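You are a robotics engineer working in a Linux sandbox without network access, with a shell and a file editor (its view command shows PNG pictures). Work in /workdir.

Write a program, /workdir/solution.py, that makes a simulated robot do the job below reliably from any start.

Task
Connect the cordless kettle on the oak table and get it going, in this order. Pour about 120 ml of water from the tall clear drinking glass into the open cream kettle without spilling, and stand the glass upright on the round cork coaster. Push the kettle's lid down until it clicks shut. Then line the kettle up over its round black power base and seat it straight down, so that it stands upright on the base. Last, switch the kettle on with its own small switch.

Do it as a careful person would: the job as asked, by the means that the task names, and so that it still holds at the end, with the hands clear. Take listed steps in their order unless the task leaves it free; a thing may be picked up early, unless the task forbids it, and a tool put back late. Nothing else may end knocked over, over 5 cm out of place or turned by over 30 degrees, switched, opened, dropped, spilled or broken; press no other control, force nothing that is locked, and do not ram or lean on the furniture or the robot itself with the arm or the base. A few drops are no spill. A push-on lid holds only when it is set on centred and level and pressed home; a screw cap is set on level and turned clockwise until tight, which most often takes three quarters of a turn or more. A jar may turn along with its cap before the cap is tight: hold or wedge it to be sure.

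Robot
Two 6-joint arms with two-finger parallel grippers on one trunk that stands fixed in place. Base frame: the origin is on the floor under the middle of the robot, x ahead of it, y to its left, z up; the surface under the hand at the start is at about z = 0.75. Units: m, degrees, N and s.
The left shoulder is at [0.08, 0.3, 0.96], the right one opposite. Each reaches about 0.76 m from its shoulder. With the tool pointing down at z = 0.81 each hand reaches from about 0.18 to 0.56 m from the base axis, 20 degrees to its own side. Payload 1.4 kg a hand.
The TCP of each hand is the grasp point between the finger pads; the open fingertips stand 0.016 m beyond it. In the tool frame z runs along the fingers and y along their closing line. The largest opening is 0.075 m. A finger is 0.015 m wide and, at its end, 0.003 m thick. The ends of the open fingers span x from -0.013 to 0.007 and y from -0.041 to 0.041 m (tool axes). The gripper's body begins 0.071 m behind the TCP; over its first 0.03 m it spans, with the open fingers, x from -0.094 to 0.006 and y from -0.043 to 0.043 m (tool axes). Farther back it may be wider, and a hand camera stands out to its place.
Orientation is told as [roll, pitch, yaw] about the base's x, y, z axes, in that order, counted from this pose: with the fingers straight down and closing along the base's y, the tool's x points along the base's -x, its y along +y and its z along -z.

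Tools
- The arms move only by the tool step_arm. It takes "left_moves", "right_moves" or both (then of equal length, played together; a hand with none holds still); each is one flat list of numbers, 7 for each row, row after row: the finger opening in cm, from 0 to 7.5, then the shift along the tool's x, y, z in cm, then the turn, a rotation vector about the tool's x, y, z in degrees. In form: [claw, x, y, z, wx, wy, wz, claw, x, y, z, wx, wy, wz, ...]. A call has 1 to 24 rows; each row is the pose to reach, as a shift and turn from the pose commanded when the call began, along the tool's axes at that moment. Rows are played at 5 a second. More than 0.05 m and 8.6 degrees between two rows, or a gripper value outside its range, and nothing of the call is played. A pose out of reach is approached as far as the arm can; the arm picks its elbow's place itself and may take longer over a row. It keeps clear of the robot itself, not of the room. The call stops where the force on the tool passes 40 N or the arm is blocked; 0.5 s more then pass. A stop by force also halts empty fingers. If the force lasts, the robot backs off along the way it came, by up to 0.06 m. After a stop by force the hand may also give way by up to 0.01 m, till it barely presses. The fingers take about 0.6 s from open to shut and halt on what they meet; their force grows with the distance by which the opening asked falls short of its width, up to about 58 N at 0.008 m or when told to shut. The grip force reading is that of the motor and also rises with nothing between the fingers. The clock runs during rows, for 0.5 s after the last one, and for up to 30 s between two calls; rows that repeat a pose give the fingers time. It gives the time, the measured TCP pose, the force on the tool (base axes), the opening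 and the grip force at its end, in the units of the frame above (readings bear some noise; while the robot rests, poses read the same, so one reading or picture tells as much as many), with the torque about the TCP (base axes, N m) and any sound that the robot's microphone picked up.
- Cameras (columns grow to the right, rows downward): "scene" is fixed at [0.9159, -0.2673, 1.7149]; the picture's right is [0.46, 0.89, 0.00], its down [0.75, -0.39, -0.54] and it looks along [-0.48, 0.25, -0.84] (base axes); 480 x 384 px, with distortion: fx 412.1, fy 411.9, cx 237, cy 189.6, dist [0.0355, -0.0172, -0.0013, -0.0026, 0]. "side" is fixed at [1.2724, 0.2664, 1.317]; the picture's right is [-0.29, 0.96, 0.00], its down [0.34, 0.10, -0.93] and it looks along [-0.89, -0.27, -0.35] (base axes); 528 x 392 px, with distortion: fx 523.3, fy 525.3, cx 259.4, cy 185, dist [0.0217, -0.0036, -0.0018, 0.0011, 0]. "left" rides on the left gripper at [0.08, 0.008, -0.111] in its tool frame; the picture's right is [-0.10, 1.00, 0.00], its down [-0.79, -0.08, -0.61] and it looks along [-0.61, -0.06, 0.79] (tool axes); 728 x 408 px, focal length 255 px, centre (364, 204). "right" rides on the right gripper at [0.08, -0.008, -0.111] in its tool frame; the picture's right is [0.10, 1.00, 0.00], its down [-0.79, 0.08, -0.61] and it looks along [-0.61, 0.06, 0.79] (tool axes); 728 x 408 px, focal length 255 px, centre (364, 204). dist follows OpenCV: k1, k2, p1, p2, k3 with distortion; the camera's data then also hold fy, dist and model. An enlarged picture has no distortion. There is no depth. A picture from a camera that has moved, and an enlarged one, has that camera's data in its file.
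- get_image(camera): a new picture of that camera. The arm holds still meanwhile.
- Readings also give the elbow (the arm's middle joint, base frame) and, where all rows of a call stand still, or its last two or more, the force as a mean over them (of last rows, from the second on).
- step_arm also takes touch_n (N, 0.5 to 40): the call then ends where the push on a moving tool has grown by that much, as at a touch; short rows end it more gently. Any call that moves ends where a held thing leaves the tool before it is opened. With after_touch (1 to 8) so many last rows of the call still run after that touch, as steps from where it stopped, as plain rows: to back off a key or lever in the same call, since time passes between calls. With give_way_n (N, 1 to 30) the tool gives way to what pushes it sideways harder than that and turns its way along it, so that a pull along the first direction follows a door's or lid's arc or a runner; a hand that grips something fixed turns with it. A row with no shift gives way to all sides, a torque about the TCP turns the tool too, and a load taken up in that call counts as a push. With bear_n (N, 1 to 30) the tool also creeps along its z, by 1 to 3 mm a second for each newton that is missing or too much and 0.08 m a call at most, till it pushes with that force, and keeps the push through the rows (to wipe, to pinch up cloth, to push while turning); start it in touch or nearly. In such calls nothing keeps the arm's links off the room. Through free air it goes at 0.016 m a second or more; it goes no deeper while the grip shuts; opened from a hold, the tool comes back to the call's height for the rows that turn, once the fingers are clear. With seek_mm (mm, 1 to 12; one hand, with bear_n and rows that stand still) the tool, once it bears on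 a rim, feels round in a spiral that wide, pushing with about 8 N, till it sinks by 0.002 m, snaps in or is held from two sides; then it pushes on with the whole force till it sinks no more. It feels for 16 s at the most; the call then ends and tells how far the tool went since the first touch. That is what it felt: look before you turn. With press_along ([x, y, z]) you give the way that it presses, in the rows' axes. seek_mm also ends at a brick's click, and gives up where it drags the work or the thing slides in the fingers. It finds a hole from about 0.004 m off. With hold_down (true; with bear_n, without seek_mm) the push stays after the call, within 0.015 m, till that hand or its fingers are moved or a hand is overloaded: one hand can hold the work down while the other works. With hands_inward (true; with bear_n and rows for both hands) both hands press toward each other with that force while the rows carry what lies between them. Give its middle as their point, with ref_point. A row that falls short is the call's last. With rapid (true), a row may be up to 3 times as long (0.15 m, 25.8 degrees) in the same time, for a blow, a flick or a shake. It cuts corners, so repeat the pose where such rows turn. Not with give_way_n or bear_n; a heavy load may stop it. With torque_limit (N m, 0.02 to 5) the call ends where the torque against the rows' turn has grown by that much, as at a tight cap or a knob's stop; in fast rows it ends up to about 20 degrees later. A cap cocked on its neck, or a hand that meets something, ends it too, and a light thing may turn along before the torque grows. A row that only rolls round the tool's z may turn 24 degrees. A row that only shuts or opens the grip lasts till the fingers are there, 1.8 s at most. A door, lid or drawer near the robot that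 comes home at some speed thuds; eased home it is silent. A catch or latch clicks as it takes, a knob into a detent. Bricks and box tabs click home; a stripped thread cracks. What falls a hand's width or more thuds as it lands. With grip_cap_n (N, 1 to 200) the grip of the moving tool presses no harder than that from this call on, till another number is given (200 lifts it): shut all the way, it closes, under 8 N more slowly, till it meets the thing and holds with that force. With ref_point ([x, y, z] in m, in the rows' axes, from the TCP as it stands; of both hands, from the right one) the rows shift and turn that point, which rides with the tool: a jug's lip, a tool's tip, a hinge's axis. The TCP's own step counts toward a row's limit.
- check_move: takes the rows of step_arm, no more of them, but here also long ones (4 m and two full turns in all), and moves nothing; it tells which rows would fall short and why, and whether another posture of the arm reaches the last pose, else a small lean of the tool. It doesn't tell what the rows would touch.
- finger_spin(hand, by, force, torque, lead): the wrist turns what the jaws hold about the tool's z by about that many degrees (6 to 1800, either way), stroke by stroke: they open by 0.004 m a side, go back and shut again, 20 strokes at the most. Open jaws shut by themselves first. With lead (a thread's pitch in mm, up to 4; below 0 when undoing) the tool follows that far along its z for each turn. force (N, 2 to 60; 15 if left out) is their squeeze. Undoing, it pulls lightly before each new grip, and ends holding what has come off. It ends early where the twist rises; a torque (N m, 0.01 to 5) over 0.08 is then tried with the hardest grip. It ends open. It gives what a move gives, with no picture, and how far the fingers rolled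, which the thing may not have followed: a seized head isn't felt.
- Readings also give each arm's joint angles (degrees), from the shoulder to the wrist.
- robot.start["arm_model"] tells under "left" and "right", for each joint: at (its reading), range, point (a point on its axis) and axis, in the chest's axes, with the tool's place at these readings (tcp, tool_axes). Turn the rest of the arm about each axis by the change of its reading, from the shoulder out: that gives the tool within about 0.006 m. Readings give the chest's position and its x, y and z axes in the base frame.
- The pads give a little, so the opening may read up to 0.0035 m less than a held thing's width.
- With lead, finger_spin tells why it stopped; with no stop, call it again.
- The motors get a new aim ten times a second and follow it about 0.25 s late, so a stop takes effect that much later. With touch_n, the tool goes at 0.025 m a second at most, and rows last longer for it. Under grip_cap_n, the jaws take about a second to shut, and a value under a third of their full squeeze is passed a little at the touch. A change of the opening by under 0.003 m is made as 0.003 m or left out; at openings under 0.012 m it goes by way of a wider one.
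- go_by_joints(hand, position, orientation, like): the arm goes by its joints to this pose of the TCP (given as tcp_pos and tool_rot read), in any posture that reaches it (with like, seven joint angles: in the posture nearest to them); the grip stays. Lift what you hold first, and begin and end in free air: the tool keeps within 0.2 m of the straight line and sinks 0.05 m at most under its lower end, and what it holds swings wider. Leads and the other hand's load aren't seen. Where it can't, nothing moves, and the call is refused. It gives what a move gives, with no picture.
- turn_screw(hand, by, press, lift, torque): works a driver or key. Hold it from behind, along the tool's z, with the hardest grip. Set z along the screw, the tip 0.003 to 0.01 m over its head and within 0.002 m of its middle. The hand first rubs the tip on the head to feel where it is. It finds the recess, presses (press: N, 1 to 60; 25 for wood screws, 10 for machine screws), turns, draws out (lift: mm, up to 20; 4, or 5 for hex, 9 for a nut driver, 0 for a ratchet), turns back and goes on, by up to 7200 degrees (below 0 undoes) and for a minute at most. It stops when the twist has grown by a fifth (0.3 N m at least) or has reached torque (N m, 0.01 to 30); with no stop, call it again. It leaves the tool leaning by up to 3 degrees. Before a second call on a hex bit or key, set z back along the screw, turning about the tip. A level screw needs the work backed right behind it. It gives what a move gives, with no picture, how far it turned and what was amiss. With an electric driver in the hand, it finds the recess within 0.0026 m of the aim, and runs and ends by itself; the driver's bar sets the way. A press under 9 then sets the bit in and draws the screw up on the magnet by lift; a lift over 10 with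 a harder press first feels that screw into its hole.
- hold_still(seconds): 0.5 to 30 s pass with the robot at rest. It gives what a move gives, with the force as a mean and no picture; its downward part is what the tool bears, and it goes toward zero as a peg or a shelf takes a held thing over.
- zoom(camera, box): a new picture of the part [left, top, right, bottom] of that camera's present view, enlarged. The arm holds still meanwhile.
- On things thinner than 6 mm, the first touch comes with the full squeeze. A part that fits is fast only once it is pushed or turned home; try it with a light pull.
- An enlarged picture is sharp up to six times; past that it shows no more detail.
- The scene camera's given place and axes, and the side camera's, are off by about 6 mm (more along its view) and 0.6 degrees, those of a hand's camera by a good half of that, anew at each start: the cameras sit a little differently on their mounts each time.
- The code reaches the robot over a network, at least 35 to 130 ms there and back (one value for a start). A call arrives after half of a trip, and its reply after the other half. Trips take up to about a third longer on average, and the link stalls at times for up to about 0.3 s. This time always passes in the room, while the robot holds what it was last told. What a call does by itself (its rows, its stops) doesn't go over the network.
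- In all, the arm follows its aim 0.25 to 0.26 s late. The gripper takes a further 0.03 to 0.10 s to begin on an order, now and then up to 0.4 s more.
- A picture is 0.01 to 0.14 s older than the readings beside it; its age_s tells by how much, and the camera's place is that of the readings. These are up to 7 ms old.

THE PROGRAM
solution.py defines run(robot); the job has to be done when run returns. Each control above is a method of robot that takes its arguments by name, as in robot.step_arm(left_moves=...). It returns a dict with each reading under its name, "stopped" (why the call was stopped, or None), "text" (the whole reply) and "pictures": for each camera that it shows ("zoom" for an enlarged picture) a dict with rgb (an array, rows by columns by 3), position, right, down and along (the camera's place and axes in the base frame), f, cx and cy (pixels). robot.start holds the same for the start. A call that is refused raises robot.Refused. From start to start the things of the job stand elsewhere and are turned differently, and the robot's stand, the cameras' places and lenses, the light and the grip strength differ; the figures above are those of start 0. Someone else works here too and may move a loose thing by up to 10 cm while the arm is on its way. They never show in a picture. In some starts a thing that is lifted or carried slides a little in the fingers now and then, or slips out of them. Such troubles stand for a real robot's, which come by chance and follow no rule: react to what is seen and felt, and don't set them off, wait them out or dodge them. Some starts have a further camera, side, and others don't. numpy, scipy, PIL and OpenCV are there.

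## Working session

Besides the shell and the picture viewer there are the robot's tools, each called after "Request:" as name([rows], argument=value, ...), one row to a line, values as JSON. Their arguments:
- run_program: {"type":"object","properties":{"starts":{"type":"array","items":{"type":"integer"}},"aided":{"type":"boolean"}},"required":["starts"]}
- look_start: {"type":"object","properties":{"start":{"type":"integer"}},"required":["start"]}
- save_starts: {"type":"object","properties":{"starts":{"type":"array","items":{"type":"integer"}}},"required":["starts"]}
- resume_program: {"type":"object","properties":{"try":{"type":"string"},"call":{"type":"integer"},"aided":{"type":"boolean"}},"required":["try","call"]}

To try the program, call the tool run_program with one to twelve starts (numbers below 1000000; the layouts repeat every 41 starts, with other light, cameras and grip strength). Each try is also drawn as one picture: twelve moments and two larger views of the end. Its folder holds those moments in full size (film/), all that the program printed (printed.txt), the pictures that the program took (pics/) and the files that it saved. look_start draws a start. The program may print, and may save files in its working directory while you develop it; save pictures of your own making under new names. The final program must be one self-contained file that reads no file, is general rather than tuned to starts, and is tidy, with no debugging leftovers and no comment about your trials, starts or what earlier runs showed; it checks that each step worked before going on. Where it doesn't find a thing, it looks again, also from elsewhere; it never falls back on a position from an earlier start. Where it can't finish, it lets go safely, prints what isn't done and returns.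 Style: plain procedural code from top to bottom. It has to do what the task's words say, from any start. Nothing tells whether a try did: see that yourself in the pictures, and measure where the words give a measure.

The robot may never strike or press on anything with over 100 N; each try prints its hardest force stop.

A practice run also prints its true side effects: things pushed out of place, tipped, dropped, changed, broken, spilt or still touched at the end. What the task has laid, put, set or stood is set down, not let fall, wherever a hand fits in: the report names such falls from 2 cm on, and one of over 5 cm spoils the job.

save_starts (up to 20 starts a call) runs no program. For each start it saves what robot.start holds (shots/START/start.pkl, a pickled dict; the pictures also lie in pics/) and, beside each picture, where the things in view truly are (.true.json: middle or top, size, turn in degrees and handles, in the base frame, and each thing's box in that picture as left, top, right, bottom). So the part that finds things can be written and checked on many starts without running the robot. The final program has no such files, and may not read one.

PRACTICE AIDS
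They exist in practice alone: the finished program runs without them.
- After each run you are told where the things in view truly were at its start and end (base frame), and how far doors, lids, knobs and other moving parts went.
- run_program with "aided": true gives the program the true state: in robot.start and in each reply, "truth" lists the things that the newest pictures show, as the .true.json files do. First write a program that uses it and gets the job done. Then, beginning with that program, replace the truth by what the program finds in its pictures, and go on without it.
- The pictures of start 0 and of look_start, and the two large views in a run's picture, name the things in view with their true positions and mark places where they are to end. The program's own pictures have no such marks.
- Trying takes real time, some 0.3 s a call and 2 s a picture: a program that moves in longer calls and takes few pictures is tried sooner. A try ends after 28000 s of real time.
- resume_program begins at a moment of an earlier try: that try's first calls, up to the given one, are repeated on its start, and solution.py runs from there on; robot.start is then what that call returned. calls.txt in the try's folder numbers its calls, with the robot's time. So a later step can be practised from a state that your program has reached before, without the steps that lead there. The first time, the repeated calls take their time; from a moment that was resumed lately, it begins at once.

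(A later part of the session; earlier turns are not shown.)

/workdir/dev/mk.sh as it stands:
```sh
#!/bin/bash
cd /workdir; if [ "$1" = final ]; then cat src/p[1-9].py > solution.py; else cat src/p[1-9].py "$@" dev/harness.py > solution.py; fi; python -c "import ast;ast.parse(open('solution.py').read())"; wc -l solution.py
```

```bash
cd /workdir; sed -n 1,340p src/p5.py
```

```text
# ---------------------------------------------------------------- the kettle's place

# With its handle to the left, the kettle is open to the right hand and handy for the left one.
HANDY = at(0.48, 0.02, TABLE) @ rot(2, 95 * DEG)


def sliding_grips():
    """Ways onto the handle and the rim for sliding the kettle round, with opening, width and a cost."""
    slopes = [30, 45, 60] if touches_base(pose("kettle")) else [30, 45]
    aside, down = grid(np.arange(-60, 61, 15) * DEG, np.array(slopes) * DEG)
    handle = at(0.123, 0, 0.11) @ pointing(np.pi + aside, down) @ at(z=0.002)
    grips = [(grip @ at(z=[-0.075, -0.035, 0]), 0.05, 0.023, 0.001 * abs(turn)) for grip, turn in zip(handle, aside)]
    for side in (-1, 1) * (now["lid"] > 0):
        rim = rot(2, side * 142 * DEG) @ at(0.058, 0, 0.184) @ rot(1, -6 * DEG) @ pointing(-side * np.pi / 2, 40 * DEG)
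        grips.append((at(z=np.array([0.07, 0.04, 0])) @ rim, 0.04, 0.009, 0.005))
    return grips


def awkwardness(T):
    crowding = sum(np.maximum(0.19 - apart(T, pose(name)), 0) for name in ("glass", "coaster"))
    return 0.03 * np.abs(wrap(yaw_of(T) - yaw_of(HANDY))) + 0.15 * apart(T, HANDY) + 0.25 * crowding


def handy_paths(least_gain):
    """Paths along which the kettle may be slid nearer to its handy place, and what each of them gains."""
    K = pose("kettle")
    shifts = [(0, 0), (0.04, 0), (-0.04, 0), (0, 0.04), (0.04, 0.04), (-0.04, 0.04)]
    spots = np.vstack([HANDY[:2, 3] + shifts, K[:2, 3]])
    spot, share = grid(np.arange(len(spots)), [1, 0.8, 0.55, 0.3])
    t = np.linspace(0, 1, 9)[1:]
    x, y = K[:2, 3, None, None] + (spots[spot] - K[:2, 3]).T[..., None] * t
    paths = at(x, y, TABLE) @ rot(2, yaw_of(K) + wrap(yaw_of(HANDY) - yaw_of(K)) * share[:, None] * t)
    gains = awkwardness(K) - awkwardness(paths[:, -1])
    return paths[gains > least_gain], gains[gains > least_gain]


def best_stroke(paths, gains):
    """The hand, grip and path that gain most while leaving room; None if there is no room for any."""
    K, best = pose("kettle"), (0.0, None)
    checked = paths[:, -1:] if touches_base(K) else paths
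    for hand in HANDS:
        for ways, opening, width, cost in sliding_grips() * (len(paths) > 0):
            merits = rate(hand, (K @ ways)[None], opening, "kettle")
            if merits[0] > 0:
                merits = np.minimum(merits, rate(hand, checked @ ways[-1], width, "kettle", ways[-1]))
                merits = np.minimum(merits, rate(hand, paths[:, -1:] @ ways[0], opening, "kettle", ways[0]))
                merits = np.where(merits > 0, merits + gains - cost - 0.004 * (hand == "right"), -1)
                if merits.max() > best[0]:
                    best = merits.max(), (hand, ways, opening, width, paths[merits.argmax()])
    return best[1]


def drag(path):
    carry(path, 0.0, 0.012, 4 * DEG)
    if tilt_of(pose("kettle")) > 2.5 * DEG:
        carry([at(*pose("kettle")[:2, 3], TABLE) @ rot(2, yaw_of(pose("kettle")))], 0.0, 0.006, 2 * DEG)


def see_slid_kettle(hand):
    stands_at("kettle", pose("kettle"), 0.012, 7)
    observe("kettle", [look(hand)] + look_at("kettle", [other_hand(hand)]))


def slide_kettle(hand, ways, opening, width, path):
    """Slide the kettle along a path. It twists between the pads and trails; a second move makes up for that."""
    reach(hand, "kettle", ways, opening)
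    grasp(hand, "kettle", opening, width)
    drag(path)
    see_slid_kettle(hand)
    grip = now["held"]["grip"] = inv(pose("kettle")) @ tool_pose(hand)
    rest, out = line(pose("kettle"), path[-1], 0.004, 2 * DEG)[:, None], grip @ now["way_out"][hand]
    free = (rate(hand, rest @ grip, width, "kettle", grip) > 0) & (rate(hand, rest @ out, opening, "kettle", out) > 0)
    rest = rest[np.logical_and.accumulate(free), 0]
    if len(rest) > 2:
        drag(rest)
    let_go()
    see_slid_kettle(hand)
    travel(hand, survey_poses(hand)[0], WIDEST)


def make_handy(needs):
    """Slide the kettle round on the table until the arms have room for all that is still to come."""
    before = np.inf
    for strokes_left in range(4, -1, -1):
        least, present = min(plan()[0] for plan in needs), awkwardness(pose("kettle"))
        if least > (0.012 if present < before - 0.002 else 0) or strokes_left == 0:
            break
        stroke, before = best_stroke(*handy_paths(0.002 if least < 0.004 else 0.007)), present
        if stroke is None:
            break
        slide_kettle(*stroke)
    if least < 0:
        raise RuntimeError("the kettle cannot be brought to a handy place")


def draw_off_base():
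    """Slide the kettle, which has come to lean on the rim of its base, down onto the table."""
    K, middle = pose("kettle"), pose("base")[:2, 3]
    away = np.arctan2(K[1, 3] - middle[1], K[0, 3] - middle[0]) + np.array([0, -25, 25, -45, 45]) * DEG
    spots = np.linspace(K[:2, 3], middle + 0.195 * np.c_[np.cos(away), np.sin(away)], 9)[1:]
    paths = resting("kettle", *spots.T, yaw_of(K))
    stroke = best_stroke(paths, 0.03 - 0.1 * apart(paths[:, -1], K))
    if stroke is None:
        raise RuntimeError("the kettle cannot be taken off the rim of its base")
    slide_kettle(*stroke)


# ---------------------------------------------------------------- pouring

WANTED_DROP = 120e-6 / (np.pi * BORE ** 2)
FULL_GLASS, WATER_PER_METRE = 4.7, 9810 * np.pi * BORE ** 2  # newtons
# The ways onto the glass, the best first: the hand comes level or from above, to one of several grips.
GLASS_WAYS = [at(-np.array(back), 0, height + np.array(up)) @ pointing(0, down * DEG)
              for back, up in (([0.075, 0.04, 0], [0, 0, 0]), ([0.03, 0.02, 0], [0.105, 0.045, 0]))
              for height, down in ((0.1, 24), (0.105, 28), (0.115, 32), (0.095, 20))]
HEADINGS = np.arange(-80, 91, 7) * DEG
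# At each tilt of the glass: how far its lip is past the kettle's middle, and how high over the rim.
POUR_TILTS = np.array([0, 30, 50, 62, 75, 91]) * DEG
POUR_LIP = [-0.1, -0.085, -0.055, -0.022, -0.02, -0.02], [0.06, 0.06, 0.06, 0.048, 0.04, 0.04]


def pour_poses(toward, spin, tilt):
    past, over = [np.interp(tilt, POUR_TILTS, values) for values in POUR_LIP]
    lip = at(*pose("kettle")[:3, 3]) @ rot(2, toward) @ at(past, 0, KETTLE_HEIGHT + over)
    return lip @ rot(1, tilt) @ at(-GLASS_RADIUS, 0, -GLASS_HEIGHT) @ rot(2, spin)


def plan_pour(grip):
    """The merit of the best way to pour, its direction, and how the hand is turned against that."""
    toward, spin = grid(np.arange(60, 131, 7) * DEG, np.arange(-55, -4, 10) * DEG)
    poses = pour_poses(toward[:, None], spin[:, None], POUR_TILTS)
    merits = rate("right", poses @ grip, 2 * GLASS_RADIUS, "glass", grip, FULL_GLASS)
    merits = np.minimum(merits, 2 * (0.047 - sinkage("right", poses[:, -2], "glass", grip, FULL_GLASS)))
    as_before = (toward == now["poured_by"][0]) & (spin == now["poured_by"][1])
    best = np.argmax(merits + 0.003 * (as_before - np.abs(spin + 30 * DEG)) - 0.001 * np.abs(toward - 100 * DEG))
    return merits[best], toward[best], spin[best]


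def glass_merits(T, ways):
    """For each of HEADINGS, how well the hand can take the glass at T, or leave it there."""
    spots, grip = at(*T[:3, 3]) @ rot(2, HEADINGS)[:, None], ways[-1]
    empty = supposing("glass", T, rate, "right", spots @ ways, WIDEST, "glass")
    laden = rate("right", at(z=np.array([0.025, 0.04])) @ spots @ grip, 2 * GLASS_RADIUS, "glass", grip, FULL_GLASS)
    return np.minimum(empty, laden)


def over_coaster(ways):
    """The merit of the best way to hold the glass just over the coaster, and that pose."""
    top = pose("coaster") @ at(z=COASTER_HEIGHT)
    merits, poses = glass_merits(top, ways), at(*top[:2, 3], top[2, 3] + 0.028) @ rot(2, HEADINGS)
    best = np.argmax(merits - 0.001 * np.abs(HEADINGS - 40 * DEG))
    return merits[best], poses[best]


def on_show(grip):
    """A free pose in which the glass is held up to the left hand's camera."""
    x, y, z, heading = grid([0.41, 0.37, 0.45, 0.5], [-0.17, -0.13, -0.22, -0.27], [0.06, 0.12], [60, 45, 30])
    poses = at(x, y, TABLE + z) @ rot(2, heading * DEG)
    merits = rate("right", poses[:, None] @ grip, 2 * GLASS_RADIUS, "glass", grip, FULL_GLASS)
    return poses[np.argmax(merits - 0.03 * np.linalg.norm(poses[:, :3, 3] - poses[0, :3, 3], axis=1) + 1e-5 * heading)]


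def plan_glass(to_pour=True):
    """The merit, heading and ways for taking the glass, such that they suit the coaster and the pouring too."""
    options = []
    for rank, ways in enumerate(GLASS_WAYS):
        merit, goal = over_coaster(ways)
        if to_pour:
            merit, goal = min(merit, plan_pour(ways[-1])[0]), on_show(ways[-1])
        merits = np.minimum(glass_merits(pose("glass"), ways), merit + 0.003)
        options += [(merit - 0.0007 * rank - 0.001 * abs(heading - yaw_of(goal)), heading, ways, goal)
                    for merit, heading in zip(merits, HEADINGS) if merit > 0]
    for option in sorted(options, key=lambda option: -option[0]):
        _, heading, ways, goal = option
        paths = carry_paths(at(*pose("glass")[:2, 3], TABLE + 0.03) @ rot(2, heading), goal)[0]
        if rate("right", paths @ ways[-1], 2 * GLASS_RADIUS, "glass", ways[-1], FULL_GLASS).max() > 0:
            return option
    return -1, None, None, None


def look_at_hold(highest=0.128):
    """Correct the grip's height if the right camera shows that the glass has slid down; gives that view."""
    view, held = look("right"), now["held"]
    rim, clear = rim_between_fingers(view, *held["grip"][2, 3] + np.array([0.008, 0.072]))
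    if clear > 0.2:
        held["grip"] = at(z=GLASS_HEIGHT - rim) @ held["grip"]
        follow()
    if held["grip"][2, 3] > highest:
        raise RuntimeError("the glass has slid down in the fingers")
    return view


def take_glass(to_pour):
    """Set the left hand to watch, then take the glass with the right one and lift it."""
    merit, heading, ways, goal = plan_glass(to_pour)
    if merit < 0:
        raise RuntimeError("there is no way to take the glass")
    stops = list(at(*pose("glass")[:3, 3]) @ rot(2, heading) @ ways)
    if to_pour:
        stops += list(pour_poses(*plan_pour(ways[-1])[1:], POUR_TILTS) @ ways[-1])
    watch("left", "glass", goal, stops + [goal @ ways[-1]])
    now["x"][SLOT["glass"]][5] = heading
    reach("right", "glass", ways, WIDEST)
    grasp("right", "glass", WIDEST, 0.059)
    lift(0.035, glass_weight())
    look_at_hold()


def glass_weight():
    return FULL_GLASS - WATER_PER_METRE * (now["full"] - now["level"])


def wedges():
    """Tilts of the glass, and the levels at which the water stops running out at them."""
    tilts, x = np.linspace(60, 89, 200)[:, None] * DEG, np.linspace(-BORE, BORE, 200)
    depth = GLASS_HEIGHT - GLASS_FLOOR + 0.003 / np.cos(tilts) - (BORE - x) * np.tan(tilts)
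    levels = GLASS_FLOOR + np.average(np.maximum(depth, 0), 1, np.sqrt(np.maximum(BORE ** 2 - x ** 2, 0)))
    return tilts[:, 0], np.minimum.accumulate(levels)


def tilt_that_keeps(level):
    tilts, levels = wedges()
    return np.interp(-level, -levels, tilts)


def read_level(cameras, lowest, highest, enough):
    """The water's level by one camera after another until it is clear enough; None if none shows it."""
    readings = []
    for camera in cameras:
        if sum(weight for _, weight in readings) < enough:
            level, clear = water_level(look_at("glass", [camera])[0], lowest, highest)
            readings += [(level, clear - 0.06)] * int(clear > 0.08)
    if not readings:
        return None
    levels, weights = np.array(sorted(readings)).T
    return levels[np.searchsorted(np.cumsum(weights), weights.sum() / 2)]


def level_at_first():
    """Read the level in the standing glass; if it does not show, take one hand after the other nearer."""
    level = read_level(["right", "left"] + fixed_cameras(), 0.058, 0.14, 0.4)
    for hand in HANDS:
        if level is None:
            watch(hand, "glass", pose("glass"), [tool_pose(other_hand(hand))])
            observe("glass", [look(hand)])
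            level = read_level([hand], 0.058, 0.14, 0.4)
            travel(hand, survey_poses(hand)[0], WIDEST)
    if level is None:
        raise RuntimeError("the water's level is not to be seen")
    return level


def show_glass():
    """Hold the glass up to the left camera and let the water settle; gives how far it has turned between the pads."""
    axis, now["trim"]["right"] = now["held"]["grip"][2, :3], np.zeros(6)
    carry(way_to(on_show(now["held"]["grip"])))
    call("hold_still", seconds=2.5)
    observe_held([look_at_hold()] + look_at("glass", ["left"]))
    return np.linalg.norm(now["held"]["grip"][2, :3] - axis)


def level_in_hand(expected, doubt):
    level = read_level(["left"] + fixed_cameras(), expected - doubt, expected + doubt, 0.16)
    return expected if level is None else level


def bring_to_kettle():
    """Hold the glass beside the kettle, ready to pour; gives the direction and the turn of the hand for that."""
    for _ in range(4):
        merit, toward, spin = plan_pour(now["held"]["grip"])
        if merit < 0:
            raise RuntimeError("there is no room to pour")
        carry(way_to(pour_poses(toward, spin, 0.0)))
        look_at_hold()
        if observe("kettle", look_at("kettle", ["left"])) < 0.015:
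            return toward, spin
    raise RuntimeError("the kettle does not stay in its place")


def tip_glass(toward, spin, tilt):
    """Tip the glass over the kettle, wait while the water runs, and right it again."""
    before, slow = glass_weight(), min(tilt_that_keeps(now["level"]) - 3 * DEG, tilt - 3 * DEG)
    after = FULL_GLASS - WATER_PER_METRE * WANTED_DROP
    try:
        carry(pour_poses(toward, spin, np.linspace(0, slow, 16)))
        ahead = np.clip(slow - tilt_of(pose("glass")), -4 * DEG, 4 * DEG)
        aims = np.linspace(slow, tilt + ahead - 0.7 * DEG, 8)
        carry(pour_poses(toward, spin, aims), np.linspace(before, after, 8), 0.004, 1 * DEG)
        for _ in range(5):
            call("hold_still", seconds=1.0)
            follow()
            lacking = tilt - tilt_of(pose("glass"))
            if lacking < 0.25 * DEG:
                break
            aims = aims[-1:] + min(lacking, 1.5 * DEG)
            carry(pour_poses(toward, spin, aims), None, 0.004, 1 * DEG)
        call("hold_still", seconds=2.0)
    finally:
        follow()
        now["tipped"] = tilt_of(pose("glass"))
        now["level"] = min(now["level"], np.interp(now["tipped"] - now["lag"], *wedges()))
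        if still_held():
            carry(pour_poses(toward, spin, np.linspace(now["tipped"], 0, 16)), glass_weight())


def pour():
    """Pour in a few goes, reading the level after each and learning from it how far to tip."""
    if now["full"] is None:
        see_lid()
        if now["lid"] == 0:
            raise RuntimeError("the kettle is not open")
        now["full"] = now["level"] = level_at_first()
    make_handy([plan_glass, plan_lid, plan_carry])
    take_glass(True)
    show_glass()
    if now["tipped"] is None:
        now["full"] = now["level"] = level_in_hand(now["level"], 0.007)
    else:
        now["level"] = level_in_hand(now["level"] + 0.008, 0.024)
    goal = now["full"] - WANTED_DROP
    for _ in range(8):
        if now["level"] < goal + 0.0022:
            print(f"Poured about {(now['full'] - now['level']) / WANTED_DROP * 120:.0f} ml.")
            return
        now["poured_by"] = bring_to_kettle()
        tip_glass(*now["poured_by"], tilt_that_keeps(goal + 0.11 * (now["level"] - goal)) + now["lag"])
        # A glass that has turned between the pads was tipped less than was thought, which teaches little.
        turned = show_glass()
        now["level"] = level_in_hand(now["level"] + 0.13 * turned, 0.015 + 0.13 * turned)
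        lacking = now["tipped"] - now["lag"] - tilt_that_keeps(now["level"])
        now["lag"] += 0.6 * np.clip(lacking, -3 * DEG, (1 if turned < 1.5 * DEG else 0.2) * DEG)
    raise RuntimeError("the water is not down to its mark")


def plan_coaster():
    grip = now["held"]["grip"]
    merit, goal = over_coaster(np.array([grip @ now["way_out"]["right"], grip]))
    if merit < 0:
```

```bash
cd /workdir; sed -n 341,700p src/p5.py
```

```text
        raise RuntimeError("the coaster is out of reach")
    return goal


def stand_glass():
    """Stand the glass in the middle of the coaster, and see that it is there."""
    if now["held"] is None:
        if apart(pose("glass"), pose("coaster")) < 0.014:
            return
        take_glass(False)
    else:
        goal = plan_coaster()
        watch("left", "coaster", goal, np.array([pose("glass"), goal]) @ now["held"]["grip"])
        observe("coaster", look_at("coaster", ["left"]))
    for _ in range(4):
        goal = plan_coaster()
        carry(way_to(goal))
        views = [look_at_hold(GLASS_HEIGHT)] + look_at("glass", ["left"], 0.04)
        observe_held(views)
        moved = observe("coaster", views)
        learn_trim("right")
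        if moved < 0.015:
            break
    # The soft arm reaches a little farther out as it comes down.
    spot = pose("coaster")[:2, 3] - 0.005 * unit((pose("coaster") - arm_root("right"))[:2, 3])
    set_down(at(*spot, TABLE + COASTER_HEIGHT - 0.001) @ rot(2, yaw_of(goal)))
    let_go()
    views = [look("right")] + look_at("glass", ["left"], 0.04)
    observe("coaster", views)
    observe("glass", views)
    if apart(pose("glass"), pose("coaster")) > 0.014:
        raise RuntimeError("the glass is not in the middle of the coaster")
    travel("right", survey_poses("right")[0], WIDEST)


# ---------------------------------------------------------------- the lid

def best_of(paths, opening, cost):
    """The merit of the best of some paths on the kettle for the left hand, and that path."""
    merits = rate("left", pose("kettle") @ paths, opening, "kettle")
    best = np.argmax(merits - cost)
    return merits[best], paths[best]


def plan_lid():
    """Both fingertips come up behind the open lid and push it along its arc."""
    aside, down = grid(np.arange(-40, 41, 10) * DEG, np.array([30, 40, 50]) * DEG)
    lids = lid_pose(LID_OPEN - np.array([0, 0, 8, 16, 24]) * DEG)
    spots = lids @ at(-0.02, 0, 0.204 + np.array([0.07, 0.025, 0, 0, 0]))
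    paths = at(*spots[:, :3, 3].T) @ pointing(np.pi + aside, down)[:, None] @ at(z=-0.014)
    return best_of(paths, 0.06, 0.004 * np.abs(aside) + 0.004 * np.abs(down - 40 * DEG))


def plan_press():
    heading, down = grid(np.arange(0, 360, 15) * DEG, np.array([45, 55, 65, 75]) * DEG)
    paths = at(-0.008, 0, 0.203 + np.array([0.06, 0.015, 0])) @ pointing(heading, down)[:, None] @ inv(TCP_TO_TIP)
    return best_of(paths, 0.05, -0.005 * down)


def press_until_click(hand, T, depths):
    """Press straight down from a pose, a little deeper each time; tells whether something clicked."""
    clicks = now["clicks"]
    for depth in depths:
        move(hand, at(z=-depth) @ T, 0.005)
        if now["clicks"] > clicks:
            break
    return now["clicks"] > clicks


def see_lid():
    """Settle from the pictures whether the lid is open or down, by which outline finds more edges."""
    for _ in range(3):
        views = look_at("kettle", list(HANDS) + fixed_cameras())
        kept, lid = snapshot(), now["lid"]
        edges, seen = {0.0: 0.0, LID_OPEN: 15.0}, False
        for angle in edges:
            set_lid(angle)
            merits = []
            for view in views:
                merits.append(take_in(view, "kettle"))
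                edges[angle] += outline_scores(view, "kettle")[0].sum()
            seen = seen or convincing(merits)
            restore(kept)
        set_lid(max(edges, key=edges.get) if seen else lid)
        if observe("kettle", views) < 0.015 and seen:
            return
    raise RuntimeError("the lid is not clearly to be seen")


def shut_lid():
    """Push the lid over; unless it has clicked by then, press it home."""
    clicks = now["clicks"]
    see_lid()
    if now["lid"] > 0:
        make_handy([plan_lid])
        path = plan_lid()[1]
        reach("left", "kettle", path[:2], 0.06)
        drive("left", joints_for("left", pose("kettle") @ path[2:]), 0.008, 3 * DEG)
        call("hold_still", seconds=1.0)
        leave("left", pose("kettle") @ path[0])
        see_lid()
    if now["lid"] == 0 and now["clicks"] == clicks:
        make_handy([plan_press])
        path = plan_press()[1]
        reach("left", "kettle", path[:2], 0.05)
        press_until_click("left", pose("kettle") @ path[2], np.arange(0.005, 0.031, 0.005))
        leave("left", pose("kettle") @ path[0])
        see_lid()
    if now["lid"] > 0:
        raise RuntimeError("the lid is still open")


# ---------------------------------------------------------------- the base

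FULL_KETTLE = 11.3  # newtons
# The fingers pinch the handle and stand against the wall with their tips, which bears the kettle's leverage.
CARRY_WAYS = at([0.112, 0.09, 0.068], 0, [0.222, 0.155, 0.125]) @ pointing(np.pi, 50 * DEG) @ inv(TCP_TO_TIP)
SEAT_YAWS = np.arange(170, 256, 5) * DEG


def taking_merit():
    return rate("left", (pose("kettle") @ CARRY_WAYS)[None], 0.045, "kettle")[0]


def plan_switch():
    """The merit of the best way for the shut fingers down onto the switch's paddle, and that path."""
    aside, down, roll = [a * DEG for a in grid(np.arange(-90, 91, 15), np.arange(35, 76, 10), np.arange(-40, 41, 20))]
    turns = pointing(np.pi + aside, down) @ rot(2, roll)
    paths = SWITCH @ at(0.004, 0, np.array([0.053, 0.025, 0.003])) @ turns[:, None] @ inv(TCP_TO_TIP)
    cost = 0.003 * np.abs(aside) + 0.005 * np.abs(down - 45 * DEG) + 0.005 * np.abs(roll)
    clear = rate("left", pose("kettle") @ paths[:, :2], 0.0) > 0
    return best_of(paths[clear], 0.0, cost[clear]) if clear.any() else (-1, None)


def plan_seat(grip):
    """The merit of the best way to turn the kettle on its base, with its switch in reach, and that pose."""
    seats = at(*pose("base")[:2, 3], TABLE + BASE_SEAT) @ rot(2, SEAT_YAWS)[:, None]
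    laden = rate("left", at(z=np.array([0.024, 0.036])) @ seats @ grip, 0.02, "kettle", grip, FULL_KETTLE)
    merits = np.minimum(laden, [supposing("kettle", seat, taking_merit) for seat in seats[:, 0]])
    sunk = sinkage("left", seats[:, 0], "kettle", grip, FULL_KETTLE)
    for i in np.argsort(0.15 * sunk + 0.005 * np.abs(SEAT_YAWS - 220 * DEG) - merits):
        if merits[i] > 0 and supposing("kettle", seats[i, 0], plan_switch)[0] > 0.012:
            return merits[i], seats[i, 0]
    return merits.max(), seats[merits.argmax(), 0]


def plan_carry():
    """The merit of taking the kettle, with its lid down, where it stands and carrying it to its base."""
    grip, lid = CARRY_WAYS[-1], now["lid"]
    now["lid"] = 0.0
    merit, seat = plan_seat(grip)
    paths = carry_paths(at(z=0.045) @ upright(pose("kettle")), at(z=0.024) @ seat)[0]
    merit = min(merit, taking_merit(), rate("left", paths @ grip, 0.02, "kettle", grip, FULL_KETTLE).max())
    now["lid"] = lid
    return min(merit, 2 * (0.084 - sinkage("left", paths[0, 0], "kettle", grip, FULL_KETTLE))), seat


def off_centre():
    return (pose("kettle") - pose("base"))[:2, 3]


def is_seated():
    """Whether the kettle stands in its base. A lean that comes back at each seating is put up with more and more."""
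    return np.linalg.norm(off_centre()) < 0.007 and tilt_of(pose("kettle")) < (4.75 + 0.75 * now["seatings"]) * DEG


def look_at_seat():
    """Update the held kettle and its base from all sides; gives how far the base has gone."""
    views = [look(camera, (pose("base") @ at(z=0.07))[:3, 3], 0.19) for camera in ["right"] + fixed_cameras()]
    views.insert(0, look("left"))
    observe_held(views)
    return observe("base", views)


def seat_kettle():
    """Carry the kettle over its base, line it up and lower it; if it lands off centre, lift it and aim off."""
    if is_seated():
        return
    if touches_base(pose("kettle")) and taking_merit() < 0:
        draw_off_base()
    if not touches_base(pose("kettle")):
        make_handy([plan_carry])
    stops = np.array([pose("kettle"), at(z=0.03) @ plan_carry()[1]]) @ CARRY_WAYS[-1]
    watch("right", "base", at(z=0.06) @ pose("base"), stops)
    if not touches_base(pose("kettle")):
        observe("base", look_at("base", ["right"]))
    reach("left", "kettle", CARRY_WAYS, 0.045)
    set_opening("left", 0.028)
    move("left", pose("kettle") @ at(-0.015) @ CARRY_WAYS[-1], 0.005)
    grasp("left", "kettle", 0.045, 0.021)
    lift(0.045, FULL_KETTLE)
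    observe_held([look("left")] + look_at("kettle", ["right"] + fixed_cameras()))
    if now["held"]["grip"][2, 3] > CARRY_WAYS[-1, 2, 3] + 0.018:
        raise RuntimeError("the kettle has slid down in the fingers")
    learn_trim("left")
    drift = np.zeros(2)
    for _ in range(4):
        for _ in range(4):
            merit, seat = plan_seat(now["held"]["grip"])
            if merit < 0:
                raise RuntimeError("the base is out of reach")
            seat = at(*-drift) @ seat
            carry(np.concatenate([way_to(at(z=0.024) @ seat), [at(z=0.036) @ seat]]), None, 0.045, 8 * DEG)
            look_at_seat()
            learn_trim("left")
            if np.linalg.norm(off_centre() + drift) < 0.006:
                break
        set_down(at(*pose("base")[:2, 3] - drift, seat[2, 3]) @ rot(2, yaw_of(seat)))
        look_at_seat()
        if is_seated():
            break
        drift = np.clip(drift + off_centre(), -0.015, 0.015)
        lift(0.036, FULL_KETTLE)
    else:
        raise RuntimeError("the kettle does not land in the middle of its base")
    let_go()
    now["seatings"] += 1
    views = [look("left")] + look_at("base", ["right"] + fixed_cameras(), 0.05)
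    observe("base", views)
    observe("kettle", views)
    if not is_seated():
        raise RuntimeError("the kettle is not seated on its base")


# ---------------------------------------------------------------- the switch

def lamp_is_lit():
    """Whether the left camera shows the blue lamp on the switch's paddle."""
    paddle = pose("kettle") @ SWITCH
    view = look("left", paddle[:3, 3], 0.04)
    corners = project(view, place(paddle, rings((0.016, 0.003), (0.016, -0.012))))
    inside = cv2.fillConvexPoly(np.zeros_like(view["free"]), cv2.convexHull(corners.astype(np.int32)), 1)
    red, _, blue = view["rgb"][inside > 0].T
    return np.sum(blue - red > 35) > 0.001 * len(red) + 5


def switch_on():
    """Press the paddle down with the shut fingers until it clicks, and see that its lamp stays lit."""
    seat_kettle()
    merit, path = plan_switch()
    if merit < 0:
        raise RuntimeError("the switch is out of reach")
    reach("left", "kettle", path[:2], 0.0)
    if not lamp_is_lit():
        press_until_click("left", pose("kettle") @ path[2], np.arange(0.002, 0.017, 0.002))
    leave("left", pose("kettle") @ path[0])
    if not lamp_is_lit():
        raise RuntimeError("the switch's lamp is not lit")


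# ---------------------------------------------------------------- the job

# Each step in words, its function, and the things that must be seen before it is tried again.
STEPS = [("pouring the water into the kettle", pour, ["kettle", "glass"]),
         ("standing the glass on the coaster", stand_glass, ["glass"]),
         ("shutting the lid", shut_lid, ["kettle"]),
         ("seating the kettle on its base", seat_kettle, ["kettle"]),
         ("switching the kettle on", switch_on, ["kettle"])]


def begin(robot):
    now.update(robot=robot, reply=robot.start, clicks=0, wall=0.475, wanted={}, held=None)
    now.update(full=None, level=None, tipped=None, poured_by=(None, None), lag=0.35 * DEG, seatings=0)
    now.update(aim={hand: read_pose(hand) for hand in HANDS}, trim={hand: np.zeros(6) for hand in HANDS},
               opening=dict.fromkeys(HANDS, WIDEST), way_out=dict.fromkeys(HANDS), shunned={hand: [] for hand in HANDS})
    begin_estimate()
    now["whole"] = {camera: make_view(camera, picture) for camera, picture in robot.start["pictures"].items()}
    for hand in HANDS:
        rise(hand)
        see_fingers(now["whole"][hand])


def put_back():
    """Stand what is held where it was taken; or right where it is, if that is near or there is no way."""
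    held = now["held"]
    if held["weight"] > 0 and still_held():
        follow()
        here, goal = pose(held["name"]), held["home"]
        try:
            if apart(here, goal) > 0.03:
                carry(np.concatenate([way_to(at(z=0.025) @ goal), [at(z=0.037) @ goal]]), None, 0.04, 8 * DEG)
        except RuntimeError as trouble:
            print(f"The {held['name']} cannot be taken back: {trouble}.")
        if still_held():
            here = pose(held["name"])
            set_down(resting(held["name"], here[0, 3], here[1, 3], yaw_of(here)))


def withdraw(hand):
    draw_back(hand)
    travel(hand, survey_poses(hand)[0], WIDEST)


def clear_hands():
    """Put down and let go of what is held, and take both hands up and away."""
    actions = [(put_back,), (let_go,)] if now["held"] else []
    for action, *arguments in actions + [(withdraw, hand) for hand in HANDS]:
        try:
            action(*arguments)
        except (RuntimeError, now["robot"].Refused) as trouble:
            print(f"Trouble with clearing the hands: {trouble}.")


def run(robot):
    begin(robot)
    for number, (words, step, needed) in enumerate(STEPS):
        for attempt in range(7):
            try:
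                know_all()
                if attempt:
                    survey(WORK, needed)
                step()
                break
            except (RuntimeError, robot.Refused) as trouble:
                print(f"Trouble with {words}: {trouble}.")
                clear_hands()
        else:
            print("Not done: " + "; ".join(words for words, _, _ in STEPS[number:]) + ".")
            return
    clear_hands()
    print("All steps are done.")
```

```bash
cd /workdir; dev/mk.sh final; cp solution.py dev/final_046.py; grep -n "truth\|open(\|pickle\|harness" solution.py; awk 'length>120' solution.py | wc -l
```

```text
1980 solution.py
0
```

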